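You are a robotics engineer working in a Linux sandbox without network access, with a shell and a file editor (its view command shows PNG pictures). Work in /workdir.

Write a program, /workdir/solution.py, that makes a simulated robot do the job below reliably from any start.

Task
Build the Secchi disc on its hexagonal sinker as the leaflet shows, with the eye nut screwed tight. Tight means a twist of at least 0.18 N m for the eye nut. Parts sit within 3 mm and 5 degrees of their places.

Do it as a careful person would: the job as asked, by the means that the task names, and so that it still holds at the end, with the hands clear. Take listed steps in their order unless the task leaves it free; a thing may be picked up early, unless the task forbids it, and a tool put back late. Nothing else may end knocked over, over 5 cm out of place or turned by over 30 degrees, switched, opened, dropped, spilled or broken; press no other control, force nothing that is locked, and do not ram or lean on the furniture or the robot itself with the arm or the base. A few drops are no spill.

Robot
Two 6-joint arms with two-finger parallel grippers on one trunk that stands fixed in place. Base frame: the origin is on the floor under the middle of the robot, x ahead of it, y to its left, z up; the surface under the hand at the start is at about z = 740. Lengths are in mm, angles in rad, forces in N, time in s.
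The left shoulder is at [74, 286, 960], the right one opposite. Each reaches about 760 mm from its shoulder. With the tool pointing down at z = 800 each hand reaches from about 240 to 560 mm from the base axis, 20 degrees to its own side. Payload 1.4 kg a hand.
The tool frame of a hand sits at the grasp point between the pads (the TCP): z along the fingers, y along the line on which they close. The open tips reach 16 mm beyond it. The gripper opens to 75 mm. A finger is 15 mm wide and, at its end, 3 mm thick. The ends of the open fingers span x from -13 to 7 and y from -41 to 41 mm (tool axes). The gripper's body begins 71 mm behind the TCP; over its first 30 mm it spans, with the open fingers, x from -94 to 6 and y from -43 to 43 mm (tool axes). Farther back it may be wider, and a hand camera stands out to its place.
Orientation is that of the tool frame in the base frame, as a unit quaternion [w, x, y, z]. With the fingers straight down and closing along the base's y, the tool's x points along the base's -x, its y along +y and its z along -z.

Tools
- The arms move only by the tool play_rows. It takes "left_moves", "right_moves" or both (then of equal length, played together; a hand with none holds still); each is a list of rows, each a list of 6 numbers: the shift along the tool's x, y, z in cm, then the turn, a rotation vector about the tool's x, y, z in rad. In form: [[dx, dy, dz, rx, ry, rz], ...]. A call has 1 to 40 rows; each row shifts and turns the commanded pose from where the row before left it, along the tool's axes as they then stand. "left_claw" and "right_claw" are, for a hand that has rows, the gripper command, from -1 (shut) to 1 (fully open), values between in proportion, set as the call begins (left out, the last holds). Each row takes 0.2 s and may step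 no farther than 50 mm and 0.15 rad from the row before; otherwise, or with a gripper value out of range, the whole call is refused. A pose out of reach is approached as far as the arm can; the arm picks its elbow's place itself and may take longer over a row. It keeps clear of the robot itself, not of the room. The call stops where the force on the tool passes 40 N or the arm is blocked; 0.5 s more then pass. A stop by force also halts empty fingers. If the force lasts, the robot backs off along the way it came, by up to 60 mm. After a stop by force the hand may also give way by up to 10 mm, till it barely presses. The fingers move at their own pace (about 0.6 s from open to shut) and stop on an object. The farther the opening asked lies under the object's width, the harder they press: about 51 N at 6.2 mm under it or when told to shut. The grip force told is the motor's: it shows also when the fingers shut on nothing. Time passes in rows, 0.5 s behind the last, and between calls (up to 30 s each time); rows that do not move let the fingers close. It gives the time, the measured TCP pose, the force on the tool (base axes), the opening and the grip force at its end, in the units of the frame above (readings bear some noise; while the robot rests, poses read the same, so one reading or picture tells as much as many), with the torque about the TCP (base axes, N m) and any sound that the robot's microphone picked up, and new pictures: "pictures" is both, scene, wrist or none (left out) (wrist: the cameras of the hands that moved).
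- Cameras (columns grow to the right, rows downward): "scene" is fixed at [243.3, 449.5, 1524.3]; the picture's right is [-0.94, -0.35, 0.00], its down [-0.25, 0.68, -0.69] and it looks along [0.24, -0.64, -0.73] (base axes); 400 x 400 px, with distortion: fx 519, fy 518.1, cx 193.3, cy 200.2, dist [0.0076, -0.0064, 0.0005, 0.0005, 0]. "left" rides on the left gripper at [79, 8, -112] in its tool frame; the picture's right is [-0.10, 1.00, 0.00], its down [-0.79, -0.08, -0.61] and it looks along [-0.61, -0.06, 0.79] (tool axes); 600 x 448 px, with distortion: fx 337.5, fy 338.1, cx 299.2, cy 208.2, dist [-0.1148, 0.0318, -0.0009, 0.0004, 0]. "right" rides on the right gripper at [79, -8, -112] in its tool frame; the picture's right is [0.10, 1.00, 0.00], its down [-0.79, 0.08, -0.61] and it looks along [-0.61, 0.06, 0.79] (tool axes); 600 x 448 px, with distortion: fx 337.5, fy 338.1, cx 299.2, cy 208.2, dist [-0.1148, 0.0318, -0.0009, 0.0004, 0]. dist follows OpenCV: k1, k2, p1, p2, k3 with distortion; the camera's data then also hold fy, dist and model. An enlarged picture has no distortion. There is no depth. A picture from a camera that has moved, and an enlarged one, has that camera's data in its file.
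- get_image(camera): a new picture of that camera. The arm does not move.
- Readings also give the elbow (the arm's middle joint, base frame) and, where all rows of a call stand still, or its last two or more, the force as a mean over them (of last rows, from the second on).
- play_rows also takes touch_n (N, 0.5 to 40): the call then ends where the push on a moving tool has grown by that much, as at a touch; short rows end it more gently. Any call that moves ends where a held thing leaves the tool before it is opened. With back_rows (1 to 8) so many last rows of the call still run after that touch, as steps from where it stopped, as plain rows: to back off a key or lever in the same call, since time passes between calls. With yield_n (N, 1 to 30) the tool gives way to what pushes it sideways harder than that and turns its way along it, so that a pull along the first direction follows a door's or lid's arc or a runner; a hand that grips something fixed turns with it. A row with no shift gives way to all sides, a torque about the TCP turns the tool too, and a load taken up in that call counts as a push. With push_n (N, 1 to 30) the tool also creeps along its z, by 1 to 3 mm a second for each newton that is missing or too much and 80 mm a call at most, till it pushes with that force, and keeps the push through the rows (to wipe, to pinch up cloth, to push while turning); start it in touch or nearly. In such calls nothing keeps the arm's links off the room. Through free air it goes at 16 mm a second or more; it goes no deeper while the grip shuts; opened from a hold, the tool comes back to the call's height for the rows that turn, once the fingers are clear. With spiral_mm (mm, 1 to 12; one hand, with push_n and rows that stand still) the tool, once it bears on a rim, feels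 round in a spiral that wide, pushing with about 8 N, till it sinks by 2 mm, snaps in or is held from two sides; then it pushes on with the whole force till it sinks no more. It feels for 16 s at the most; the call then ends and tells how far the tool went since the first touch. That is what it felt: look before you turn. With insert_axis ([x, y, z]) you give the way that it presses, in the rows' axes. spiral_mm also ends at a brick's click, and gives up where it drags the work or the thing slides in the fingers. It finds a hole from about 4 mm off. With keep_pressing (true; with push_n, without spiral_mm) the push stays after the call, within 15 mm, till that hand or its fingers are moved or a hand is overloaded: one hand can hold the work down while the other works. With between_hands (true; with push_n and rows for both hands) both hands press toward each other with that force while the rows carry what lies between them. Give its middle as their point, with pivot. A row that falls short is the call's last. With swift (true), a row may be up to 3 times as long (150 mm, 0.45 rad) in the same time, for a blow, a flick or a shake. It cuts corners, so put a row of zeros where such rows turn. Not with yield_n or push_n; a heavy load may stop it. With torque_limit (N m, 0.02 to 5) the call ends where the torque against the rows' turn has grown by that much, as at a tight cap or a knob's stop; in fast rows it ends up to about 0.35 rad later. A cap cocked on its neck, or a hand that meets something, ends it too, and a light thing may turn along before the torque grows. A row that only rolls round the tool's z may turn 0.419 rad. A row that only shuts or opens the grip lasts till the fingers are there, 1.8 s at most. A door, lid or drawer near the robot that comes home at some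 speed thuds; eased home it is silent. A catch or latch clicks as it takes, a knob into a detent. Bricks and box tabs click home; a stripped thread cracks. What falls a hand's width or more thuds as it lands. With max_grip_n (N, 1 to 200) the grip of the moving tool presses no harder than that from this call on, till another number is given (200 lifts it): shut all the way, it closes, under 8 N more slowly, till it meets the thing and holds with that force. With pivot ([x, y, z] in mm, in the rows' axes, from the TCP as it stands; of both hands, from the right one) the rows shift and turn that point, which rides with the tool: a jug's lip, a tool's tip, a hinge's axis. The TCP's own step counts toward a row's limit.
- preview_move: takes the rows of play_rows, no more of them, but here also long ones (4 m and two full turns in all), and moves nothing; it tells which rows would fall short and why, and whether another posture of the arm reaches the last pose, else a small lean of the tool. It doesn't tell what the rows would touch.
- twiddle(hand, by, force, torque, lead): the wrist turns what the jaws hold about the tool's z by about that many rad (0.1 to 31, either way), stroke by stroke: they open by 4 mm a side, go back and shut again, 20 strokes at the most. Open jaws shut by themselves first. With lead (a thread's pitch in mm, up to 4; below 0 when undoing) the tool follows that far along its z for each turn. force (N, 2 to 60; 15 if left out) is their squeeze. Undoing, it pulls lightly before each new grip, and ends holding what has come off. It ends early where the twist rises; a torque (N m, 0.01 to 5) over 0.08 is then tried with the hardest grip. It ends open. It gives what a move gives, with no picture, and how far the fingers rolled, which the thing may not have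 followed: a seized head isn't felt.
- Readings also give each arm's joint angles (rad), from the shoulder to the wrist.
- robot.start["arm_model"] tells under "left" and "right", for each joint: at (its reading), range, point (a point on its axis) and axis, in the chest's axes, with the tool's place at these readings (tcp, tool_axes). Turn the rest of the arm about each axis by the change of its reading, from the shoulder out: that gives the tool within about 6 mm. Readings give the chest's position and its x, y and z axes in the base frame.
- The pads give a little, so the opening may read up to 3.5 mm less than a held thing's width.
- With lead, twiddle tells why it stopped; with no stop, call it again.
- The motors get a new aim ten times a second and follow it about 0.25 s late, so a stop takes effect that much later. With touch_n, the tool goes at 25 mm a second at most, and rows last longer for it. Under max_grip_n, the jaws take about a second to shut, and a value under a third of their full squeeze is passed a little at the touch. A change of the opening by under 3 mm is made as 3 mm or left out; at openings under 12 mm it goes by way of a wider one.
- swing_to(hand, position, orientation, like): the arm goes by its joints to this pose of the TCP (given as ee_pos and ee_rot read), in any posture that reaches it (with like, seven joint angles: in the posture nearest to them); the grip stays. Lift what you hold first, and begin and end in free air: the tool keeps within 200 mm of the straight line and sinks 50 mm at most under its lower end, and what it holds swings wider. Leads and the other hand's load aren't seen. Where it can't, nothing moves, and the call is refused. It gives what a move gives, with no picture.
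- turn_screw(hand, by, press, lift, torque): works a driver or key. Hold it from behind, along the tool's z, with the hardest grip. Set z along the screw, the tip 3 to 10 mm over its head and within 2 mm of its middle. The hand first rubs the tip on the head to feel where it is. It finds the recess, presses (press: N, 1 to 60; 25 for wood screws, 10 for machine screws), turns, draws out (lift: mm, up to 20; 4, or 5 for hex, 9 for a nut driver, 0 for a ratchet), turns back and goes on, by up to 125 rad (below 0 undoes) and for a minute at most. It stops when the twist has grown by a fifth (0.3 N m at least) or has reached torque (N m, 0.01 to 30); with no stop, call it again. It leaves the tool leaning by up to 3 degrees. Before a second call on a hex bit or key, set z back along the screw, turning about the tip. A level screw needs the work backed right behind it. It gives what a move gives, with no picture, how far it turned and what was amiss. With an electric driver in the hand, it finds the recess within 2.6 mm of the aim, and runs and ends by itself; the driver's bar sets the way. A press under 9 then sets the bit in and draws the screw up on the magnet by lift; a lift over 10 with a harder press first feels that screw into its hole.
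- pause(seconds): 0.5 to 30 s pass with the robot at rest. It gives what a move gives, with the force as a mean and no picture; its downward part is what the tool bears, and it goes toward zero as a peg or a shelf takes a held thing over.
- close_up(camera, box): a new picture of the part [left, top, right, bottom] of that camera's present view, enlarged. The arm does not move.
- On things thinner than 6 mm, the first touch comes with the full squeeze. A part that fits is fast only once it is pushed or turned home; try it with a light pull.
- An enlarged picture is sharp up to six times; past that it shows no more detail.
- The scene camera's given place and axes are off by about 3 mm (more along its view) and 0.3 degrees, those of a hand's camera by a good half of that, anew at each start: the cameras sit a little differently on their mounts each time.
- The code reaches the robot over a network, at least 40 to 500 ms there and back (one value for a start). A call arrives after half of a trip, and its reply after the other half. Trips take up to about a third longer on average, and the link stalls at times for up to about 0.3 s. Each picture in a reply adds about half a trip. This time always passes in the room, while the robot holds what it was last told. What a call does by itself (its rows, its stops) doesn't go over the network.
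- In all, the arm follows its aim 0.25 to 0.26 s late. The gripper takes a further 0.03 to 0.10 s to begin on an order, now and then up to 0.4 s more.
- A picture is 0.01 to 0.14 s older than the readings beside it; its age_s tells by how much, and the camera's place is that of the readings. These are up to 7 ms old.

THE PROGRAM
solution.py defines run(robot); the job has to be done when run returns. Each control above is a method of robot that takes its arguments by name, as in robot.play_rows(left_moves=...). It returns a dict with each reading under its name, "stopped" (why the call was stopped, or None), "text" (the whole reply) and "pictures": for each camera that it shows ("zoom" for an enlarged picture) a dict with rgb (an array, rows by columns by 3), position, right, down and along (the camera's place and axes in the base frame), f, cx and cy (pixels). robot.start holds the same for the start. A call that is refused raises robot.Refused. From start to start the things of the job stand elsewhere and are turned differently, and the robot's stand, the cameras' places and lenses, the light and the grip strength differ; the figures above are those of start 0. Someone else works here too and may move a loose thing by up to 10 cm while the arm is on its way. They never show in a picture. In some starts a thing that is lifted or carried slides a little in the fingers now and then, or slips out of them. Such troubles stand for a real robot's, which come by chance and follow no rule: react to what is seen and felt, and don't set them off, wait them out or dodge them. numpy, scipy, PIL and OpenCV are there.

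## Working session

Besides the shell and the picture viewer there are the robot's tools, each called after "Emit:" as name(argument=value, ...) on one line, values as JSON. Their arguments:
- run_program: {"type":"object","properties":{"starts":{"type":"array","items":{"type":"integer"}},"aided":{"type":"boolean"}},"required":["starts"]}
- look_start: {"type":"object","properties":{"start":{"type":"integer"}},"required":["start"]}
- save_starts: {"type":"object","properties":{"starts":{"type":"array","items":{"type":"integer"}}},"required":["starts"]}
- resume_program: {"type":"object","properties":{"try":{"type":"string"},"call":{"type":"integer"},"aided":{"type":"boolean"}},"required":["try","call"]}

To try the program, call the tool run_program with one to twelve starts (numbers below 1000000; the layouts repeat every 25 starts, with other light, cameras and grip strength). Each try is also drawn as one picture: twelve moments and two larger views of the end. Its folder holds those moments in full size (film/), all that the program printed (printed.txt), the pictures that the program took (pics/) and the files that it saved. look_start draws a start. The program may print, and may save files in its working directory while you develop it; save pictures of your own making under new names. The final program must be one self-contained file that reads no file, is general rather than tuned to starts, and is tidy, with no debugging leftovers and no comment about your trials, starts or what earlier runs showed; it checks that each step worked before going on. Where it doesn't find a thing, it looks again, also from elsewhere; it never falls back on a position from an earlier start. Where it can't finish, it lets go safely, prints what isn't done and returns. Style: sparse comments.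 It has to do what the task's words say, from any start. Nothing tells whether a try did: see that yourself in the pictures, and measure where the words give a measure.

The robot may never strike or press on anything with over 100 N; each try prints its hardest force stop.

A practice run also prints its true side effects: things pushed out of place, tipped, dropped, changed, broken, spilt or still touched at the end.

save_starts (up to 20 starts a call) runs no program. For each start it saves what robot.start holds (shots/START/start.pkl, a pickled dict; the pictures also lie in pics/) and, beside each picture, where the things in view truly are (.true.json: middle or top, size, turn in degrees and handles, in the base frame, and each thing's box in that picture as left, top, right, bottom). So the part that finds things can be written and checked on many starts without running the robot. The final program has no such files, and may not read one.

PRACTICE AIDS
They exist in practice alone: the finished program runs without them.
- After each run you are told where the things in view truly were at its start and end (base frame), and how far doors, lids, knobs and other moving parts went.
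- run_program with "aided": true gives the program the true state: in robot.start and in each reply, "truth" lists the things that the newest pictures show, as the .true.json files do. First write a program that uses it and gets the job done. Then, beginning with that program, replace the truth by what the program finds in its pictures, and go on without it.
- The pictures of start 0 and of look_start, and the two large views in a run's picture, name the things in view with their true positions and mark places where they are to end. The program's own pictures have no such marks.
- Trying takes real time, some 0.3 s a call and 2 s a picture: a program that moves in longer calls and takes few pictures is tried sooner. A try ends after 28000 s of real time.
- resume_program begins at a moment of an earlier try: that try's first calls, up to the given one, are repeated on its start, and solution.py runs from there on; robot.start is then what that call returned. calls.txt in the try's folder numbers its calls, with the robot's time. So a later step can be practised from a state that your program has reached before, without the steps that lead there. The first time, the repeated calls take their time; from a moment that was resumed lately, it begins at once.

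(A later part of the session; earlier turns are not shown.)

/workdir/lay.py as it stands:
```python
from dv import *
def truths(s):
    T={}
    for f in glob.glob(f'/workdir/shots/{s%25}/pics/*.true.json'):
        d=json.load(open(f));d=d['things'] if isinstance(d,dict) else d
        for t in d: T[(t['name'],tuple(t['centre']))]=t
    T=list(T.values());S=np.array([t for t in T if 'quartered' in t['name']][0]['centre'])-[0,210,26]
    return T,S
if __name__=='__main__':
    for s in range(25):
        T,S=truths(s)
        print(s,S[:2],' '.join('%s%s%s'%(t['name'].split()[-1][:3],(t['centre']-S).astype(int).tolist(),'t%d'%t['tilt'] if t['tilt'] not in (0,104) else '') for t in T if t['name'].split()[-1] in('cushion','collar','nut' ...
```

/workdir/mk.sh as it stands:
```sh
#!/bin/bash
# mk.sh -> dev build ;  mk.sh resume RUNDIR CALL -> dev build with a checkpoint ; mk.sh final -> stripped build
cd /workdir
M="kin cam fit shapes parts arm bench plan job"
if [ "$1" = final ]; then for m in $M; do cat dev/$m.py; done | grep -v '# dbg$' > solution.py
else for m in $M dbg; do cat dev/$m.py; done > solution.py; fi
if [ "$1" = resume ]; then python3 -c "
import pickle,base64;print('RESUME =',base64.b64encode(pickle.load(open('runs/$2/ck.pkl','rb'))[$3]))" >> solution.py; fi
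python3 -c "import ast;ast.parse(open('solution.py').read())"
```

```bash
cd /workdir && cat dev/plan.py dev/parts.py dev/dbg.py
```

```text
HOVER, WRENCH_GAP = 45.0, 54.0
LEANS = (0.0, 0.2, 0.35, 0.5, 0.63, 0.75)
Grasp = namedtuple('Grasp', 'merit arm p R width gap')


def tipped(R, axis, tilt=0.0):
    """The tool's axes R, turned as little as it takes to give `axis` of the tool this tilt from upright."""
    a = R @ axis
    return rot(unit(np.cross(a, UP) + [1e-9, 0, 0]) * (np.arccos(np.clip(a[2], -1, 1)) - tilt)) @ R


def heading(R):
    return np.arctan2(-R[0, 1], R[1, 1])


def hold_of(part, grasp):
    """The part's pose in the axes of the hand that takes it like this."""
    return grasp.R.T @ part.R, (part.t - grasp.p) @ grasp.R


def wrench_pose(eye, yaw, lean):
    """The pose whose pads lie on the faces of the nut's eye, above its boss."""
    R = tool_rot(yaw, lean)
    return eye + rz(yaw) @ [20 * lean - 11, 0, -11.5] - R @ FINGER_CORNER, R


def standing_tilt(nut, R, hold):
    """The least tilt at which the nut, held like this, can be set on its foot with the hand clear of the table."""
    (Rh, th), balls = hold, hand_balls(50)
    for tilt in np.arange(0, 0.37, 0.04):
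        up = tipped(R, Rh[:, 2], tilt)[2]
        if (balls[:, :3] @ up - balls[:, 3]).min() - ((nut.skin @ Rh.T + th) @ up).min() > 11:
            return tilt
    return None


class Planner:
    """Chooses poses and paths that the arms reach and that keep clear of what is on the bench."""

    def __init__(self, bench):
        self.bench = bench

    def ease(self, arm, p, R):
        """How much reach the arm has to spare at a pose, in about mm; below 0 it is out of reach."""
        base_p, base_R = arm.to_base(p, R)
        q, spare = inverse(arm.side, base_p, base_R)
        camera = base_p + base_R @ CAMERA_AT
        if spare < -25 or abs(q[5]) > 2.15 or (camera[2] < 1000 and camera[0] < 205):
            return -25.0
        q, spare = inverse(arm.side, *arm.reading_for(p, R, 2))
        return min(spare - 10, 250 * (np.minimum(q - Q_LOW, Q_HIGH - q).min() - 0.06), 50.0)

    def clearance(self, p, R, gap, part=None):
        """The hand's distance from all things, but for the fingers' from the floor and from `part`, which comes second."""
        balls = hand_balls(round(gap))
        P, r = balls[:, :3] @ R.T + p, balls[:, 3]
        near = floor_depth(P) - r
        if part is not None and part.hand is None:
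            near = np.minimum(near, part.distance(P) - r)
        return min((self.bench.room(P, part) - r).min(), near[r > 0].min()), near[r == 0].min()

    def freedom(self, arm, p, R):
        """The distance of a hand and its load from all things."""
        free, part = min(self.clearance(p, R, arm.gap)), self.bench.held
        if part is not None:
            Rh, th = part.pose
            P = (part.skin @ Rh.T + th) @ R.T + p
            free = min(free, self.bench.room(P).min(), floor_depth(P).min(), part.depth(((STUD_H * UP - p) @ R - th) @ Rh))
        return free

    def route(self, arm, p, R):
        """The joint angles at the corners of the lowest clear way to a pose."""
        def joints(p, R):
            return np.clip(arm.joints_for(p, R), Q_LOW + 0.03, Q_HIGH - 0.03)
        goal, routes = joints(p, R), []
        enough = min(26 if self.bench.held is self.bench.disc else 14, self.freedom(arm, arm.p, arm.R) - 1, self.freedom(arm, p, R) - 1)
        low = min(arm.p[2], p[2])
        for level in low + np.array([0, 25, 50, 80, 115, 150, 200]):
            stops = [joints(np.r_[arm.p[:2], level], arm.R)] if level > arm.p[2] + 5 else []
            stops += [joints(np.r_[p[:2], level], R), goal] if level > p[2] + 5 else [goal]
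            free = np.inf
            for a, b in zip([arm.q] + stops, stops):
                for k in np.linspace(0, 1, int(np.abs(b - a).max() / 0.035) + 2)[1:]:
                    free = min(free, self.freedom(arm, *true_pose(arm.side, a + k * (b - a), 0, arm.error)))
            routes.append((free, stops))
            if free >= enough:
                break
        return max(routes, key=lambda route: route[0])

    def vantage(self, arm, X, swerve=0.0, distance=330.0):
        """A pose from which the hand's camera sees X past the finger tips."""
        for far in (distance, 0.8 * distance):
            for lean in (-0.1, 0.05, 0.2, 0.35, 0.5, 0.7):
                R = tool_rot(arm.bearing(X) + swerve, lean)
                p = X - R @ (CAMERA_AT + far * unit([-0.42, 0, 0.9]))
                if self.ease(arm, p, R) > 12 and self.freedom(arm, p, R) > 25:
                    return p, R
        return None

    def grasp(self, arms, part, onward):
        """The best grasp of a part; `onward` rates what can be done with it afterwards."""
        options = []
        for G, middle, bite, width in part.grasps():
            for lean in LEANS:
                R = G @ tool_rot(0, lean)
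                p = middle + G @ [-6 * (1 - lean / 0.785), 0, -bite] - R @ FINGER_CORNER
                eases = {arm: min(self.ease(arm, p + h * UP, R) for h in (0, HOVER)) for arm in arms}
                if max(eases.values()) < 0:
                    continue
                for gap in (width + 14, width + 8):
                    lift = max(0.0, 0.8 - self.clearance(p, R, gap, part)[1])
                    p_up = p + lift * UP
                    clear = min(self.clearance(p_up + h * UP, R, g, part)[0] for h, g in ((0, gap), (0, width), (10, gap), (25, gap)))
                    for arm, ease in eases.items():
                        if lift < 3 and clear > 1 and ease >= 0:
                            merit = (2 * min(clear, 8) + 0.3 * ease - 8 * abs(lean - 0.5) - 3 * lift + 0.8 * (gap - width)
                                     - 3 * abs(wrap(heading(R) - arm.bearing(p))) - min(2.0, 8 * np.linalg.norm(rotvec(R @ arm.R.T))))
                            options.append(Grasp(merit, arm, p_up, R, width, gap))
                    if clear > 8:
                        break
        best = None
        for g in sorted(options, key=lambda g: -g.merit)[:150]:
            if best is not None and g.merit <= best.merit:
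                break
            merit = g.merit + onward(g.arm, g.R, hold_of(part, g), g.gap)
            if merit > (-np.inf if best is None else best.merit):
                best = g._replace(merit=merit)
        return best

    def at_stud(self, arm, part, R, hold, gap):
        """The best tool axes for threading a part that is held like this, with their merit (0 at best)."""
        Rh, th = hold
        sole, level = th - part.foot * Rh[:, 2], tipped(R, Rh[:, 2])
        if part is self.bench.disc:
            spin = -yaw_of(level @ Rh)
            turns = [(spin + a, 0.0) for a in (0, np.pi)]
        else:
            turns = [(arm.bearing(np.zeros(3)) - heading(level) + a, 3 * abs(a)) for a in (0, -0.3, 0.3, -0.6, 0.6, -0.9, 0.9)]
        best = -np.inf, None
        for turn, cost in turns:
            if -cost > best[0]:
                R = rz(turn) @ level
                places = [z * UP - R @ sole for z in (STUD_H + 16, self.bench.top())]
                ease = min(self.ease(arm, p, R) for p in places)
                clear = self.clearance(places[1] + 10 * UP, R, gap, part)[0] if ease >= 0 else 0
                merit = 0.3 * (ease - 50) + min(clear - 8, 0) - cost
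                if ease >= 0 and clear > 3 and merit > best[0]:
                    best = merit, R
        return best

    def spot(self, arm, part):
        """A pose that sets the held part on a free place where the disc won't cover it; the nut on its foot, if that can be."""
        Rh, th = part.pose
        tilt = standing_tilt(part, arm.R, part.pose) if part is self.bench.nut else 0.0
        level = tipped(arm.R, Rh[:, 2], part.lying_tilt if tilt is None else tilt)
        lowest = min(((part.skin @ Rh.T + th) @ level[2]).min(), (hand_balls(round(arm.gap))[:20, :3] @ level[2]).min())
        grid = np.mgrid[-190:61:25, -380:321:25, 0:1].reshape(3, -1).T.astype(float)
        grid[off_board(grid) > 0, 2] = TABLE
        space = np.minimum(self.bench.room(grid + 10 * UP) - part.size, np.abs(off_board(grid)) + (50 if part is self.bench.disc else 15 - part.size))
        costs = 0.03 * np.linalg.norm(grid - part.t, axis=1) + 0.2 * np.maximum(50 - space, 0)
        costs[(space < 20) | (np.linalg.norm(grid[:, :2], axis=1) < COVERED + 25)] = np.inf
        best = -np.inf, None
        for i in np.argsort(costs):
            for turn in (0, 0.5, -0.5, 1.0, -1.0, 1.4, -1.4, 1.7, -1.7, 1.9, -1.9):
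                merit = -costs[i] - 2 * abs(turn)
                if merit <= best[0]:
                    break
                R = rz(arm.bearing(grid[i]) + turn - heading(level)) @ level
                p = np.r_[grid[i, :2] - (R @ th)[:2], grid[i, 2] - lowest]
                if part is self.bench.nut and not self.can_retake(arm, R @ Rh, p + R @ th):
                    merit -= 30
                if merit > best[0]:
                    ease = min(self.ease(arm, p + h * UP, R) for h in (0, HOVER))
                    merit += 0.3 * (min(ease, 35) - 35)
                    if ease >= 0 and merit > best[0] and self.clearance(p, R, arm.gap + 14)[0] > 8:
                        best = merit, (p, R)
        return best[1]

    def can_retake(self, arm, R, t):
        """Whether the nut, set down like this, can be taken with the lean that its next move needs."""
        if R[2, 2] > 0.9:
            tools = [tool_rot(yaw_of(R) + a, 0.55) for a in (-np.pi / 2, np.pi / 2)]
        else:
            tools = [tool_rot(np.arctan2(-R[1, 2], -R[0, 2]), 0.72)]
        poses = [(t - tool @ [1.5, 0, 12], tool) for tool in tools]
        return any(self.ease(arm, *pose) > 20 and self.clearance(*pose, 50)[0] > 8 for pose in poses)

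    def sweep(self, arm, eye):
        """The merit, lean and first and last heading of the best stroke round the stud."""
        strokes = []
        for lean in np.arange(0.45, 1.2, 0.1):
            ends = []
            for way in (1, -1):
                yaw = arm.bearing(eye)
                for _ in range(30):
                    p, R = wrench_pose(eye, yaw + 0.04 * way, lean)
                    if self.ease(arm, p, R) < 3 or self.clearance(p, R, WRENCH_GAP, self.bench.nut)[0] < 8:
                        break
                    yaw += 0.04 * way
                ends.append(yaw)
            strokes.append((3 * min(ends[0] - ends[1], 2.3) - lean, lean, *ends))
        return max(strokes)


class Part:
    """A part with its pose (R, t), which rides with the hand that holds it; t is None while it isn't found."""
    hand, pose, last_seen, steady = None, (np.eye(3), None), None, False

    @property
    def R(self):
        return self.pose[0] if self.hand is None else self.hand.R @ self.pose[0]

    @property
    def t(self):
        return self.pose[1] if self.hand is None else self.hand.p + self.hand.R @ self.pose[1]

    def put(self, R, t, hand=None):
        self.hand, self.pose = hand, (R, t) if hand is None else (hand.R.T @ R, (t - hand.p) @ hand.R)

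    def lose(self):
        self.last_seen = self.t
        self.put(np.eye(3), None)

    def sole(self):
        """The mouth of its hole, whose axis is the part's z."""
        return self.t - self.foot * self.R[:, 2]

    def mouth(self):
        """That mouth in the axes of the hand that holds it."""
        return self.pose[1] - self.foot * self.pose[0][:, 2]

    def distance(self, P):
        return self.depth((P - self.t) @ self.R)

    def outline(self):
        return self.skin @ self.R.T + self.t

    def placed_edges(self, eye):
        return moved(self.edges((eye - self.t) @ self.R), self.R, self.t)

    def grasps(self):
        """Axes (y: closing, z: up), middle, depth of the finger corners under it, and width of each grasp."""
        return [(self.R @ rz(a), self.t, self.bite, self.width) for a in np.radians(np.arange(0, 360, 10))]


class Ring(Part):
    def __init__(self, name, r, height, cue, force):
        self.name, self.r, self.height, self.cue, self.force = name, r, height, cue, force
        self.foot, self.width, self.bite, self.size = height / 2, 2 * r, height / 2 - 1.2, r + 2
        self.skin = drum(r, -self.foot, self.foot)

    def edges(self, eye):
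        E = cylinder(eye, self.r - 0.1, 0.15 - self.foot, self.foot - 0.15, 60, self.cue)
        if self.hand is not None and self.cue is RED:
            across = self.pose[0][1]
            E[:, :3] -= max(0, 1 - (self.hand.gap + PAD_GIVE) / self.width) * np.outer(E[:, :3] @ across, across)
        return E

    def depth(self, P):
        return column_depth(P, self.r, -self.foot, self.foot)

    def rests(self, X):
        """The ways that it may lie at X, a point on the surface under it."""
        poses = [(np.eye(3), X + self.foot * UP)]
        if X[2] < 1 and -8 < off_board(X) < self.r + 8:
            poses += [(rot(0.4 * e), np.r_[X[:2], 2]) for e in compass(8) @ rz(np.pi / 8)]
        if fixture_depth(X + 8 * UP) < self.r:
            poses += [(rot(a * e), X + (self.foot + a * self.r) * UP) for e in compass(8) for a in (0.5, 0.9)]
        return poses

    def signs(self, view):
        r, g, b = np.moveaxis(view.smooth + 8, -1, 0)
        return (g < 0.56 * r) & (b > 0.62 * g) if self.cue is RED else (b < 0.55 * g) & (g < 1.05 * r) & (g > 0.5 * r)


class Disc(Part):
    name, r, plate, hub, height, foot, force = 'disc', 100.0, 6.0, 14.0, 20.0, 13.0, 200
    width, bite, size = 2 * hub, 5.0, 105.0
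    face, steady = plate - foot, True
    skin = np.concatenate([drum(r, -foot, face, 40), drum(r / 2, -foot, face), drum(hub, -foot, height - foot)])

    def edges(self, eye):
        out = [cylinder(eye, self.r - 0.2, -self.foot, self.face, 90, creases=False), cylinder(eye, self.hub, self.face, self.height - self.foot - 0.2, 24)]
        for i in range(4 if eye[2] > self.face + 15 else 0):
            A, dark = rz(i * np.pi / 2), (-1) ** i
            out.append(line(A @ [22, 0.3 * dark, self.face], A @ [self.r, 0.3 * dark, self.face], 10, A @ [0, dark, 0], DARK))
        return np.concatenate(out)

    def depth(self, P):
        return np.minimum(column_depth(P, self.r, -self.foot, self.face), column_depth(P, self.hub, -self.foot, self.height - self.foot))

    def crossing(self, eye, D):
        """How many times D lies from the eye to the disc's face, infinite where the ray misses it."""
        eye, D = (eye - self.t) @ self.R, D @ self.R
        k = (self.face - 2 - eye[2]) / np.where(np.abs(D[..., 2]) < 1e-9, 1e-9, D[..., 2])
        hit = eye + k[..., None] * D
        return np.where((k > 0) & (np.hypot(hit[..., 0], hit[..., 1]) < self.r + 3), k, np.inf)

    def rests(self, X):
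        ways = [(np.zeros(3), 0), (np.zeros(3), STAND_H)] + [(0.22 * e, 0.22 * self.r) for e in compass(6)]
        return [(rot(v) @ rz(a), X + (self.foot + z) * UP) for v, z in ways for a in np.arange(0, np.pi, 0.2)]

    def signs(self, view):
        return view.smooth.max(2) < 0.38 * np.percentile(view.smooth[..., 1], 90)


class Nut(Part):
    """The origin is the middle of its eye, which lies in its x-z plane."""
    name, boss, boss_h, foot, eye_r, wire, force = 'eye nut', 12.0, 12.8, 31.0, 13.8, 3.95, 30
    width, size, height, lying_tilt = 2 * (eye_r + wire), 34.0, foot + eye_r + wire, 1.815
    skin = np.concatenate([drum(boss, -foot, boss_h - foot), drum(eye_r + wire - 1, 1 - wire, wire - 1)[:, [0, 2, 1]]])

    def edges(self, eye):
        e = compass(40)[:, [0, 2, 1]]
        C, T = self.eye_r * e, np.cross([0, 1, 0], e)
        out = np.cross(T, eye - C)
        out /= np.linalg.norm(out, axis=1)[:, None]
        E = np.concatenate([edge_rows(C + self.wire * out, T, -out), edge_rows(C - self.wire * out, T, out),
                            cylinder(eye, self.boss, -self.foot, self.boss_h - self.foot, 40)])
        return E[unhidden(E[:, :3], eye, self.depth)]

    def depth(self, P):
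        wire = np.hypot(np.hypot(P[..., 0], P[..., 2]) - self.eye_r, P[..., 1]) - self.wire
        return np.minimum(wire, column_depth(P, self.boss, -self.foot, self.boss_h + 1.4 - self.foot))

    def rests(self, X):
        poses = [(rz(a) @ rx(self.lying_tilt), X + rz(a) @ [0, -9, 7.3]) for a in np.radians(np.arange(0, 360, 10))]
        return poses + [(rz(a), X + self.foot * UP) for a in np.radians(np.arange(0, 180, 20))]

    def signs(self, view):
        grey = np.log(view.smooth.mean(2) + 25)
        return np.hypot(cv2.Sobel(grey, cv2.CV_32F, 1, 0), cv2.Sobel(grey, cv2.CV_32F, 0, 1)) > 0.42

    def stands(self):
        return self.R[2, 2] > 0.9

    def grasps(self):
        """Across the eye; as it lies, also aslant and end to end."""
        holds = [(self.R @ ry(a)[:, 0], self.t, self.width) for a in ((0,) if self.stands() else (0, -0.3, 0.3, -0.6, 0.6))]
        if abs(self.R[2, 2]) < 0.5:
            holds.append((unit(self.R[:, 2] * [1, 1, 0]), self.t - 8 * self.R[:, 2] * [1, 1, 0], self.height + 1))
        out = []
        for y, middle, width in holds:
            z = unit(UP - y * y[2])
            out += [(np.stack([np.cross(s * y, z), s * y, z], 1), middle, 10 if self.stands() else 6, width) for s in (-1, 1)]
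        return out


import pickle, time, base64
np.set_printoptions(precision=2, suppress=True, linewidth=200)
LAST = {'n': 0, 'pics': 0, 'keep': [], 'ck': {}, 'calls': []}
RESUME = None
def log(*a):
    print('[%d]' % LAST['n'], *a, flush=True)
def tr(part, t):
    if 'board' not in LAST: return None
    b = LAST['board']; R = rz(np.radians(b['yaw'] + 90)); S = np.r_[b['centre'][:2], 748] - R @ [0, 50, 0]
    T = [t for t in LAST['T'] if (part.name if part.name != 'disc' else 'quartered') in t['name']]
    if not T or t is None: return None
    k = min(T, key=lambda k: np.linalg.norm((k['centre'] - S) @ R - t))
    return (k['centre'] - S) @ R, k['yaw'], k['tilt']
def truly(job, part, fit=None):
    fit = fit or part
    k = tr(part, fit.t)
    if k is None: return 'true ?' if 'board' in LAST else ''
    c = fit.t - fit.R[:, 2] * {'eye nut': 6.5, 'disc': 3.0}.get(part.name, 0)
    return 'ERR %s yaw %s tilt %s' % (np.round(c - k[0], 1), k[1], k[2])
def keep(tag, view, part, fit, arm=None):
    LAST['keep'].append(dict(tag=tag, n=LAST['n'], pic=LAST['pics'], R=view.R, t=view.t, hidden=cv2.imencode('.png', view.hidden)[1].tobytes(), name=part and part.name,
        pR=part and part.R, pt=part and part.t, fR=fit.R, ft=fit.t, support=fit.support, true=part and tr(part, fit.t), arm=arm and (arm.p, arm.R, arm.gap),
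        bench=bench_state(LAST['job'].bench)))
def bench_state(b):
    return [(p.pose, p.hand and p.hand.name, p.t is not None and (p.R, p.t), getattr(p, 'steady', False)) for p in b.parts], [b.parts.index(p) for p in b.stack]
def checkpoint(job):
    LAST['ck'][LAST['n']] = pickle.dumps((bench_state(job.bench), [(a.error, a.cov, a.q, a.play, a.mount, a.aim, {k: v for k, v in a.lens.__dict__.items() if k not in ('rgb', 'smooth', 'hidden')}) for a in job.arms], job.arm and job.arm.name, LAST['n']))
    log('STEP', [p.name for p in job.bench.stack], 'board', LAST.get('board', {}).get('centre'), LAST.get('board', {}).get('yaw'), 'cpu %.0f' % time.process_time())
def resume(job):
    LAST['job'] = job
    if RESUME is None: return False
    (parts, stack), arms, name, LAST['n'] = pickle.loads(base64.b64decode(RESUME))
    by = {a.name: a for a in job.arms}
    for p, (pose, hand, _, steady) in zip(job.bench.parts, parts): p.pose, p.hand, p.steady = pose, by.get(hand), steady
    job.bench.stack = [job.bench.parts[i] for i in stack]
    for a, (a.error, a.cov, a.q, a.play, a.mount, a.aim, lens) in zip(job.arms, arms):
        a.lens = View.__new__(View); a.lens.__dict__.update(lens); a.correct(a.error)
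    job.arm, job.board_found = by.get(name), True
    return True
class Spy:
    def __init__(self, robot):
        self.__dict__['r'] = robot
        self.note(robot.start)
    def note(self, r):
        T = r.get('truth')
        if isinstance(T, dict):
            T = T.get('things', sum([v['things'] if isinstance(v, dict) else v for v in T.values()], []))
        if T:
            LAST['T'] = T
            for t in T:
                if 'work board' in t['name']: LAST['board'] = t
        LAST['pics'] += len(r.get('pictures') or {})
        if r.get('sound'): log('SOUND', r['sound'])
        if r.get('stopped'): log('STOPPED', r['stopped'])
    def __getattr__(self, k):
        f = getattr(self.r, k)
        if not callable(f) or k == 'Refused': return f
        def g(**kw):
            r = f(**kw); LAST['n'] += 1; self.note(r); return r
        return g
_run = run
def run(robot):
    try:
        _run(Spy(robot))
    finally:
        pickle.dump(LAST['keep'], open('keep.pkl', 'wb')); pickle.dump(LAST['ck'], open('ck.pkl', 'wb'))
```

```bash
cd /workdir && cat dev/kin.py dev/cam.py dev/fit.py dev/shapes.py; ./mk.sh; python3 lay.py
```

```text
from collections import namedtuple
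from functools import lru_cache
from itertools import product

import numpy as np
import cv2
from scipy.optimize import minimize
from scipy.spatial.transform import Rotation as Rot

UP = np.array([0.0, 0.0, 1.0])
Q_LOW = np.array([-2.583, -1.535, 0.035, -1.535, 0.035, -2.059])
Q_HIGH = np.array([3.019, 2.059, 3.054, 1.535, 3.106, 2.059])
UPPER, FORE, FORE_BEND = 264.0, np.hypot(245.0, 60.0), np.arctan2(60.0, 245.0)


def rot(v):
    return cv2.Rodrigues(np.asarray(v, float).reshape(3))[0]


def rotvec(R):
    return Rot.from_matrix(R).as_rotvec()


def unit(v):
    v = np.asarray(v, float)
    return v / np.linalg.norm(v)


def wrap(a):
    return (a + np.pi) % (2 * np.pi) - np.pi


def yaw_of(R):
    return np.arctan2(R[1, 0], R[0, 0])


def rx(a):
    c, s = np.cos(a), np.sin(a)
    return np.array([[1, 0, 0], [0, c, -s], [0, s, c]])


def ry(a):
    c, s = np.cos(a), np.sin(a)
    return np.array([[c, 0, s], [0, 1, 0], [-s, 0, c]])


def rz(a):
    c, s = np.cos(a), np.sin(a)
    return np.array([[c, -s, 0], [s, c, 0], [0, 0, 1]])


DOWN = np.diag([-1.0, 1.0, -1.0])


def tool_rot(yaw, lean=0.0, bank=0.0):
    """Fingers down, leaning by `lean` toward the heading `yaw`."""
    return rz(yaw) @ rx(bank) @ ry(-lean) @ DOWN


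def forward(side, q):
    """TCP, tool axes, joint points and joint axes; side is +1 (left) or -1 (right)."""
    R = rz(-side * q[0])
    base = np.array([60.0, 300.0 * side, 960.0])
    shoulder = base + 20 * R[:, 0]
    pitch = R[:, 1]
    R = R @ ry(q[1])
    elbow = shoulder + R @ [0, 0, UPPER]
    R = R @ ry(q[2] - np.pi / 2)
    wrist = elbow + R @ [245.0, 0, 60.0]
    R = R @ ry(q[3] - np.pi / 2)
    knuckle = wrist + R @ [0, 0, -74.0]
    swivel = side * R[:, 0]
    R = R @ rx(side * (q[4] - np.pi / 2))
    roll = side * R[:, 2]
    R = R @ rz(side * q[5])
    tcp = knuckle + R @ [-44.0, 0, -166.3]
    points = np.array([base, shoulder, elbow, wrist, knuckle, knuckle])
    axes = np.array([-side * UP, pitch, pitch, pitch, swivel, roll])
    return tcp, R @ DOWN, points, axes


def inverse(side, p, R):
    """Elbow-up joint angles and the spare reach in mm (below 0: out of reach)."""
    knuckle = p - 44.0 * R[:, 0] - 166.3 * R[:, 2] - [60.0, 300.0 * side, 960.0]
    az = np.arctan2(knuckle[1], knuckle[0])
    A = rz(-az)
    k, L = A @ knuckle, A @ R @ DOWN
    tilt = np.arctan2(L[0, 2], L[2, 2])
    swivel = -np.arcsin(np.clip(L[1, 2], -1, 1))
    M = rx(-swivel) @ ry(-tilt) @ L
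    r, h = k[0] + 74 * np.sin(tilt) - 20, k[2] + 74 * np.cos(tilt)
    d = np.hypot(r, h)
    bend = np.arccos(np.clip((d * d - UPPER ** 2 - FORE ** 2) / (2 * UPPER * FORE), -1, 1))
    q1 = np.arctan2(r, h) - np.arctan2(FORE * np.sin(bend), UPPER + FORE * np.cos(bend))
    q2 = bend + FORE_BEND
    q = np.array([-side * az, q1, q2, wrap(tilt + np.pi - q1 - q2), np.pi / 2 + side * swivel,
                  side * np.arctan2(M[1, 0], M[0, 0])])
    return q, UPPER + FORE - d


class View:
    """A picture with its camera; the columns of R are the camera's right, down and along."""

    def __init__(self, pic):
        self.rgb = np.ascontiguousarray(pic['rgb'])
        self.h, self.w = self.rgb.shape[:2]
        self.t = np.array(pic['position'], float)
        u, _, vt = np.linalg.svd(np.array([pic['right'], pic['down'], pic['along']], float).T)
        self.R = u @ vt
        self.f = np.array([pic['f'], pic.get('fy', pic['f'])], float)
        self.c = np.array([pic['cx'], pic['cy']], float)
        self.dist = np.array(pic.get('dist', np.zeros(5)), float)
        self.smooth = cv2.GaussianBlur(self.rgb.astype(np.float32), (0, 0), 0.8)
        self.hidden = np.zeros((self.h, self.w), np.uint8)

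    def pixels(self, C):
        """Pixels of points given in the camera's axes."""
        z = np.maximum(C[..., 2], 1.0)
        x, y = C[..., 0] / z, C[..., 1] / z
        k1, k2, p1, p2, _ = self.dist
        r2 = np.minimum(x * x + y * y, 2.0)
        g = 1 + k1 * r2 + k2 * r2 * r2
        xd = x * g + 2 * p1 * x * y + p2 * (r2 + 2 * x * x)
        yd = y * g + p1 * (r2 + 2 * y * y) + 2 * p2 * x * y
        return np.stack([xd, yd], -1) * self.f + self.c

    def project(self, X):
        return self.pixels((np.asarray(X, float) - self.t) @ self.R)

    def rays(self, uv):
        uv = np.asarray(uv, float)
        ones = np.ones_like(uv[..., :1])
        xy = (uv - self.c) / self.f
        for _ in range(8 if self.dist.any() else 0):
            xy = xy + (uv - self.pixels(np.concatenate([xy, ones], -1))) / self.f
        return np.concatenate([xy, ones], -1) @ self.R.T

    def on_level(self, uv, z):
        d = self.rays(uv)
        return self.t + d * ((z - self.t[2]) / np.minimum(d[..., 2:], -1e-6))

    def sees(self, X, margin=3):
        """Which points lie in the picture, clear of what is marked as hidden."""
        C = (np.asarray(X, float) - self.t) @ self.R
        u, v = np.moveaxis(np.rint(np.clip(self.pixels(C), -1e4, 1e4)).astype(int), -1, 0)
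        ok = (C[..., 2] > 20) & (u >= margin) & (u < self.w - margin) & (v >= margin) & (v < self.h - margin)
        return ok & (self.hidden[np.clip(v, 0, self.h - 1), np.clip(u, 0, self.w - 1)] == 0)

    def hide(self, X, grow=0, mask=None, value=1):
        """Marks the convex hull of these points as hidden, or paints it into another mask."""
        X, mask = np.asarray(X, float), self.hidden if mask is None else mask
        X = X[(X - self.t) @ self.R[:, 2] > 10]
        if len(X) > 2:
            hull = cv2.convexHull(np.rint(np.clip(self.project(X), -2e4, 2e4)).astype(np.int32))
            cv2.fillConvexPoly(mask, hull, value)
            if grow:
                cv2.polylines(mask, [hull], True, value, 2 * grow)

    def scale(self, X):
        """Pixels to a millimetre at this point."""
        return self.f[0] / max((X - self.t) @ self.R[:, 2], 20.0)


def sample(image, uv):
    """Bilinear values of an image at an (n, m, 2) array of pixels."""
    uv = uv.astype(np.float32)
    return cv2.remap(image, uv[..., 0], uv[..., 1], cv2.INTER_LINEAR, borderMode=cv2.BORDER_REPLICATE)


# An edge model is an array of rows: point, tangent, inward direction, colour that grows inward.
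PLAIN = np.zeros(3)
GREEN = np.array([-0.9, 0.8, 0.1])
RED = np.array([0.8, -0.6, -0.2])
YELLOW = np.array([0.55, 0.25, -0.8])
DARK = np.array([-0.33, -0.33, -0.33])


def edge_rows(P, T, inward=PLAIN, cue=PLAIN):
    return np.concatenate([np.broadcast_to(a, P.shape) for a in (P, T, inward, cue)], 1)


def line(a, b, n, inward=PLAIN, cue=PLAIN):
    a, b = np.asarray(a, float), np.asarray(b, float)
    return edge_rows(a + np.linspace(0.08, 0.92, n)[:, None] * (b - a), unit(b - a), inward, cue)


def compass(n):
    a = (np.arange(n) + 0.5) * 2 * np.pi / n
    return np.stack([np.cos(a), np.sin(a), 0 * a], 1)


def cylinder(eye, r, z0, z1, n, cue=PLAIN, creases=True):
    """The outline of an upright cylinder, and the near half of the rim that faces the eye."""
    e = compass(n)
    near = e @ eye > r
    out = []
    for z, facing, inward in ((z1, eye[2] > z1, -UP), (z0, eye[2] < z0, UP)):
        P, T = r * e + z * UP, np.cross(UP, e)
        out.append(edge_rows(P, T, -e if facing else inward, cue)[near != facing])
        if facing and creases:
            out.append(edge_rows(P, T)[near])
    d = np.hypot(eye[0], eye[1])
    for s in (-1, 1) if d > r else ():
        side = rz(s * np.arccos(r / d)) @ [eye[0] / d, eye[1] / d, 0]
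        out.append(line(r * side + z0 * UP, r * side + z1 * UP, max(2, min(n, int(n * (z1 - z0) / r / 6))), -side, cue))
    return np.concatenate(out)


def prism(eye, r, z0, z1, foot):
    """The edges of a hexagonal prism with two corners on the x axis."""
    V = [rz(i * np.pi / 3) @ [r, 0, 0] for i in range(7)]
    facing = [(V[i] + V[i + 1]) @ (eye - V[i]) > 0 for i in range(6)]
    out = []
    for i in range(6):
        if facing[i] or not foot:
            out.append(line(V[i] + z1 * UP, V[i + 1] + z1 * UP, 10))
        if facing[i] or facing[i - 1]:
            out.append(line(V[i] + z0 * UP, V[i] + z1 * UP, 5))
        if facing[i] and foot:
            out.append(line(V[i] + z0 * UP, V[i + 1] + z0 * UP, 10, UP, -GREEN))
    return np.concatenate(out)


def moved(E, R, t):
    return np.concatenate([E[:, :3] @ R.T + t, E[:, 3:6] @ R.T, E[:, 6:9] @ R.T, E[:, 9:]], 1)


def edge_profiles(view, E, steps):
    """Pixels, normals and edge strengths along the normals, for edges given in the base frame."""
    uv = view.project(E[:, :3])
    along = view.project(E[:, :3] + 0.1 * E[:, 3:6]) - uv
    along /= np.maximum(np.linalg.norm(along, axis=1), 1e-9)[:, None]
    normal = along[:, ::-1] * [1, -1]
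    inward = view.project(E[:, :3] + 0.1 * E[:, 6:9]) - uv
    normal[(normal * inward).sum(1) < 0] *= -1
    at = uv[:, None] + np.r_[steps[0] - 1, steps[0] - 0.5, steps, steps[-1] + 0.5, steps[-1] + 1][:, None] * normal[:, None]
    colour = sum(sample(view.smooth, at + k * along[:, None]) for k in (-1.5, 0, 1.5)) / 3
    change, mean = (colour[:, 4:] - colour[:, :-4]) / 2, (colour[:, 4:] + colour[:, :-4]) / 2
    plain = np.linalg.norm(change, axis=2) / 1.7
    growth = change / (mean + 20)
    tint = 1.9 * np.einsum('nkc,nc->nk', growth, E[:, 9:]) / (np.linalg.norm(growth, axis=2) + 1e-6)
    return uv, normal, plain * np.where(E[:, 9:].any(1)[:, None], np.clip(tint, 0, 1.5), 1)


def find_edges(view, E, reach):
    """The best edge pixel within reach of each model point, its normal and a weight."""
    steps = np.arange(-reach - 1, reach + 1.1, 0.5)
    uv, normal, s = edge_profiles(view, E, steps)
    peak = np.zeros(s.shape, bool)
    peak[:, 1:-1] = (s[:, 1:-1] >= s[:, :-2]) & (s[:, 1:-1] > s[:, 2:])
    merit = peak * s / (s + 8) * np.exp(-0.5 * (steps / (0.8 * reach)) ** 2)
    n, k = np.arange(len(s)), np.clip(merit.argmax(1), 1, len(steps) - 2)
    a, b, c = s[n, k - 1], s[n, k], s[n, k + 1]
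    offset = steps[k] + np.clip(0.25 * (a - c) / np.minimum(a - 2 * b + c, -1e-6), -0.5, 0.5)
    return uv + offset[:, None] * normal, normal, np.clip((b * peak[n, k] - 1.5) / 4, 0, 1)


class Fit:
    """Fits a rigid shape to the edges in some views.

    x is the turn about the origin and the shift from the first guess (R, t), with prior covariance `cov`;
    `reaches` are the search distances in mm. `support` is the share of the model that lies on edges.
    """

    def __init__(self, views, shape, R, t, cov, reaches, start=None):
        cov = np.diag(np.square(cov)) if np.ndim(cov) == 1 else cov
        prior = np.linalg.inv(cov)
        self.x = np.zeros(6) if start is None else np.array(start, float)
        self.cov, self.support, self.count = cov, 0.0, 0
        for reach in reaches:
            self.R, self.t = rot(self.x[:3]) @ R, t + self.x[3:]
            found = [self.match(v, shape, reach) for v in views]
            found = [f for f in found if f is not None]
            if not found:
                self.support, self.count = 0.0, 0
                break
            r, J, weight, spread, fine = (np.concatenate(k) for k in zip(*found))
            dx = np.zeros(6)
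            for c in (2.5, 1.8, 1.3, 1, 1):
                w = weight / (1 + ((r + J @ dx) / (c * spread)) ** 2) ** 2 / (1.5 * spread) ** 2
                H = J.T @ (J * w[:, None]) + prior
                dx = -np.linalg.solve(H, J.T @ (w * r) + prior @ self.x)
            self.x = self.x + dx
            self.cov, self.count = np.linalg.inv(H), len(r)
            self.support = float(np.mean(weight * (np.abs(r + J @ dx) < fine)))
        self.R, self.t = rot(self.x[:3]) @ R, t + self.x[3:]

    def match(self, view, shape, reach):
        E = moved(shape((view.t - self.t) @ self.R), self.R, self.t)
        E = E[view.sees(E[:, :3])]
        if len(E) < 4:
            return None
        P = E[:, :3]
        scale = view.f[0] / np.median((P - view.t) @ view.R[:, 2])
        pixels = float(np.clip(np.rint(reach * scale), 2, 45))
        seen, normal, weight = find_edges(view, E, pixels)
        uv = view.project(P)
        grad = np.stack([((view.project(P + 0.01 * e) - uv) * normal).sum(1) / 0.01 for e in np.eye(3)], 1)
        J = np.concatenate([np.cross(P - self.t, grad), grad], 1)
        ones = np.ones(len(P))
        return ((uv - seen) * normal).sum(1), J, weight, max(0.6, pixels / 4) * ones, max(0.9, 0.35 * scale) * ones


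def search(view, shape, poses, span):
    """Slides the shape over the picture by up to `span` mm in each pose; gives (merit, R, t, new pixel of t), best first."""
    k = min(1.0, 1.3 / view.scale(poses[0][1]))
    small = cv2.resize(view.smooth, None, fx=k, fy=k, interpolation=cv2.INTER_AREA)
    gx, gy = (cv2.Sobel(small, cv2.CV_32F, *d) / 8 for d in ((1, 0), (0, 1)))
    field = (np.square(gx + 1j * gy).sum(2) / ((gx * gx + gy * gy).sum(2) + 60))
    field = cv2.GaussianBlur(np.dstack([field.real, field.imag]).astype(np.float32), (0, 0), 1.0)
    n = int(np.ceil(span * k * view.scale(poses[0][1]) / 1.5))
    shifts = 1.5 * np.mgrid[-n:n + 1, -n:n + 1].reshape(2, -1).T
    out = []
    for R, t in poses:
        E = moved(shape((view.t - t) @ R), R, t)
        E = E[view.sees(E[:, :3])]
        if len(E) > 12:
            uv = view.project(E[:, :3])
            along = (view.project(E[:, :3] + 0.1 * E[:, 3:6]) - uv) @ [1, 1j]
            across = -np.square(along / np.maximum(np.abs(along), 1e-9))
            seen = sample(field, (uv + 0.5) * k - 0.5 + shifts[:, None])
            merit = (seen[..., 0] @ across.real + seen[..., 1] @ across.imag) / (len(E) + 10)
            out.append((merit.max(), R, t, view.project(t) + shifts[merit.argmax()] / k))
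    return sorted(out, key=lambda item: -item[0])


# Places count from the foot of the sinker's socket, in the board's axes: x toward the leaflet, y toward the stand.
BOARD_TOP, TABLE, WALL_X = 748.0, -8.0, 250.0
LEAFLET_X, LEAFLET_HALF, LEAFLET_SLOPE = 120.0, 255.0, 0.48
BOARD_AT, BOARD_HALF = np.array([0.0, 50.0, 0.0]), np.array([105.0, 265.0])
STAND_AT, STAND_R, STAND_H, PIN_H = np.array([0.0, 210.0, 0.0]), 30.0, 16.0, 26.0
SOCKET_R, SOCKET_H, HEX_R, HEX_H, STUD_R, STUD_H = 39.3, 14.0, 28.9, 30.0, 3.9, 87.0
FINGER_BACK = np.array([(22.5, -47.0), (11.1, -20.0), (7.2, -10.0), (5.6, 0.0), (3.1, 13.7)])
FINGER_SLANT = np.array([(-46.1, -42.0), (-17.9, 0.0), (-5.9, 14.0)])
FINGER_CORNER, CAMERA_AT, PAD_GIVE = np.array([6.0, 0.0, 16.0]), np.array([79.0, 0.0, -112.0]), 1.75


def finger_edges(gap):
    out = []
    for s in (-1, 1):
        back = [(6, s * (gap / 2 + y), z) for y, z in FINGER_BACK]
        slant = [(x, s * gap / 2, z) for x, z in FINGER_SLANT]
        out += [line(a, b, n, [0, -s, 0], DARK) for a, b, n in zip(back, back[1:], (12, 4, 5, 7))]
        out += [line(a, b, n, [0, s, 0], DARK) for a, b, n in zip(slant, slant[1:], (12, 7))]
        out.append(line((6, s * (gap / 2 + 1.8), 15.2), (6, s * (gap / 2 + 0.6), 15.2), 2, -UP, DARK))
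    return np.concatenate(out)


def hand_hulls(gap):
    """Convex pieces that cover what a hand's camera sees of the hand, in tool axes."""
    hulls = [[(x, y, z) for x in (-94, 8) for y in (-64, 64) for z in (-60, -100)]]
    for s in (-1, 1):
        for part in (((6, 0, 16), (6, 3, 16), (-6, 0, 16), (-26, 0, -10), (6, 7.5, -10), (6, 0, -10)),
                     ((-26, 0, -10), (6, 7.5, -10), (6, 0, -10), (-70, 0, -70), (6, 26, -52), (6, 26, -70), (6, 0, -70))):
            hulls.append([(x, s * (gap / 2 + y), z) for x, y, z in part])
    return [np.array(h, float) for h in hulls]


@lru_cache(None)
def hand_balls(gap):
    """Rows of x, y, z and radius that outline the hand, in tool axes; the fingers' have no radius."""
    out = []
    for z in (16, 12, 8, 4, 0, -5, -10, -17, -25, -35, -47, -58):
        thick, front = np.interp(z, *FINGER_BACK.T[::-1]), np.interp(z, *FINGER_SLANT.T[::-1])
        for x in np.linspace(front, 6, 5):
            out += [(x, s * (gap / 2 + y), z, 0) for s in (-1, 1) for y in (0, np.interp(x, (front, 6), (3, thick)))]
    out += [(x, y, -76, 14) for x in (-80, -56, -32, -8) for y in (-52, -26, 0, 26, 52)]
    out += [(x, 0, -110, 12) for x in (15, 32, 50)]
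    return np.array(out + [(*CAMERA_AT, 28), (-44, 0, -130, 50), (-44, 0, -190, 60)], float)


def column_depth(P, r, z0, z1, flat=None):
    """Signed distance to an upright cylinder, or to a column whose sideways distance is `flat`."""
    a = np.hypot(P[..., 0], P[..., 1]) - r if flat is None else flat
    b = np.abs(P[..., 2] - (z0 + z1) / 2) - (z1 - z0) / 2
    return np.minimum(np.maximum(a, b), 0) + np.hypot(np.maximum(a, 0), np.maximum(b, 0))


def off_board(P):
    return (np.abs(P[..., :2] - BOARD_AT[:2]) - BOARD_HALF).max(-1)


def floor_depth(P):
    return np.minimum(P[..., 2] - TABLE, column_depth(P, 0, -50, 0, off_board(P)))


def backdrop_depth(P):
    leaflet = (LEAFLET_X + LEAFLET_SLOPE * (P[..., 2] - TABLE) - P[..., 0]) / np.hypot(1, LEAFLET_SLOPE)
    return np.minimum(np.maximum(leaflet, np.abs(P[..., 1]) - LEAFLET_HALF), WALL_X + 0.3 * P[..., 2] - P[..., 0])


def fixture_depth(P):
    across = np.abs(P @ compass(6).T).max(-1)
    return np.min([column_depth(P, 0, -20, SOCKET_H, across - 0.866 * SOCKET_R), column_depth(P, 0, 0, HEX_H, across - 0.866 * HEX_R),
                   column_depth(P, STUD_R, 0, STUD_H), column_depth(P - STAND_AT, STAND_R, -20, STAND_H),
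                   column_depth(P - STAND_AT, 4, 0, PIN_H), backdrop_depth(P)], 0)


def unhidden(P, eye, depth):
    """Which points the eye sees past a body that lies close to them."""
    toward = (eye - P) / np.linalg.norm(eye - P, axis=1)[:, None]
    return depth(P[:, None] + np.arange(0, 46, 2.0)[:, None] * toward[:, None]).min(1) > -0.75


def drum(r, z0, z1, n=16):
    return np.concatenate([r * compass(n) + z * UP for z in (z0, z1)])


def board_edges(eye):
    V = [BOARD_AT + np.r_[BOARD_HALF * k, 0] for k in ((1, 1), (-1, 1), (-1, -1), (1, -1), (1, 1))]
    out = []
    for a, b in zip(V, V[1:]):
        inward = np.cross(UP, unit(b - a))
        shift = 0.45 * inward + (-6.8 if inward @ (eye - a) < 0 else -1.2) * UP
        out.append(line(a + shift, b + shift, int(np.linalg.norm(b - a) / 6), inward, GREEN))
    return np.concatenate(out)


def stud_edges(eye, z0):
    side = unit(np.cross(UP, eye)) * STUD_R
    return np.concatenate([line(s * side + z0 * UP, s * side + (STUD_H - 2) * UP, 16) for s in (-1, 1)])


def sinker_edges(eye):
    return np.concatenate([prism(eye, SOCKET_R, 0, SOCKET_H, True), prism(eye, HEX_R, SOCKET_H, HEX_H - 0.7, False)])
0 [ 492. -120.] cus[-59,76,4] cus[-39,-98,4] col[12,-249,-4] nut[-41,-162,9]
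1 [492. -20.] cus[-27,-177,4] cus[-52,85,4] col[-96,-176,4] nut[-8,-59,9]
2 [492. -70.] cus[23,-126,4] cus[-49,-88,4] col[-99,-246,-4] nut[-43,-238,1]
3 [492.  30.] cus[-71,-57,4] cus[-88,-132,4] col[62,-247,-4] nut[-11,-58,9]
4 [492. -20.] cus[7,-169,4] cus[-103,-150,4] col[32,-224,1]t21 nut[-84,-217,5]t117
5 [542.  30.] cus[4,81,4] cus[-64,-81,4] col[-15,-224,1]t21 nut[86,-253,1]
6 [ 542. -120.] cus[16,-248,-4] cus[-52,83,4] col[-109,-60,3]t29 nut[12,76,9]
7 [492. -20.] cus[23,-132,4] cus[-108,-153,3]t28 col[1,86,4] nut[-81,-233,4]t114
8 [ 492. -120.] cus[86,-236,-4] cus[-1,60,4] col[22,-208,4] nut[-68,-220,4]t89
9 [542.  30.] cus[59,-223,2]t20 cus[-60,-68,4] col[-6,84,4] nut[-88,-115,9]
10 [492. -70.] cus[-61,-97,4] cus[16,-200,4] col[-61,71,4] nut[-79,-248,1]
11 [492.  30.] cus[-5,-122,4] cus[-71,-94,4] col[5,-228,1]t18 nut[89,-236,1]
12 [492.  80.] cus[71,-223,1]t20 cus[-47,-249,-4] col[-95,-157,4] nut[-55,-64,9]
13 [ 492. -120.] cus[38,-250,-4] cus[-96,-196,4] col[-9,72,4] nut[-3,-190,9]
14 [492. -20.] cus[-12,-76,4] cus[-81,-169,4] col[-42,-250,-4] nut[28,-253,1]
15 [492. -70.] cus[-28,-91,4] cus[-85,-54,4] col[-5,-188,4] nut[-78,-236,1]
16 [492. -20.] cus[-52,92,4] cus[-65,-60,4] col[-102,-199,4] nut[-3,-127,9]
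17 [492. -70.] cus[-10,69,4] cus[-108,126,3]t26 col[52,-240,-4] nut[-104,-220,4]t89
18 [542. -70.] cus[-109,-59,2]t24 cus[-58,63,4] col[-47,-63,4] nut[-121,-200,1]t101
19 [492.  30.] cus[76,-246,-4] cus[-11,-91,4] col[-5,-224,1]t20 nut[-96,-228,2]t98
20 [542.  30.] cus[-21,-242,-4] cus[-43,88,4] col[-113,-195,2]t22 nut[-23,-162,9]
21 [492. -70.] cus[24,-118,4] cus[-108,117,3]t25 col[-43,56,4] nut[-75,-57,9]
22 [492.  80.] cus[-40,-108,4] cus[-1,66,4] col[17,-213,4] nut[-102,-122,4]t89
23 [592. -20.] cus[-57,-187,4] cus[-83,-245,-4] col[-102,-124,4] nut[-78,-54,9]
24 [492. -20.] cus[-62,-71,4] cus[-11,-238,-4] col[-56,-129,4] nut[10,-129,9]
```

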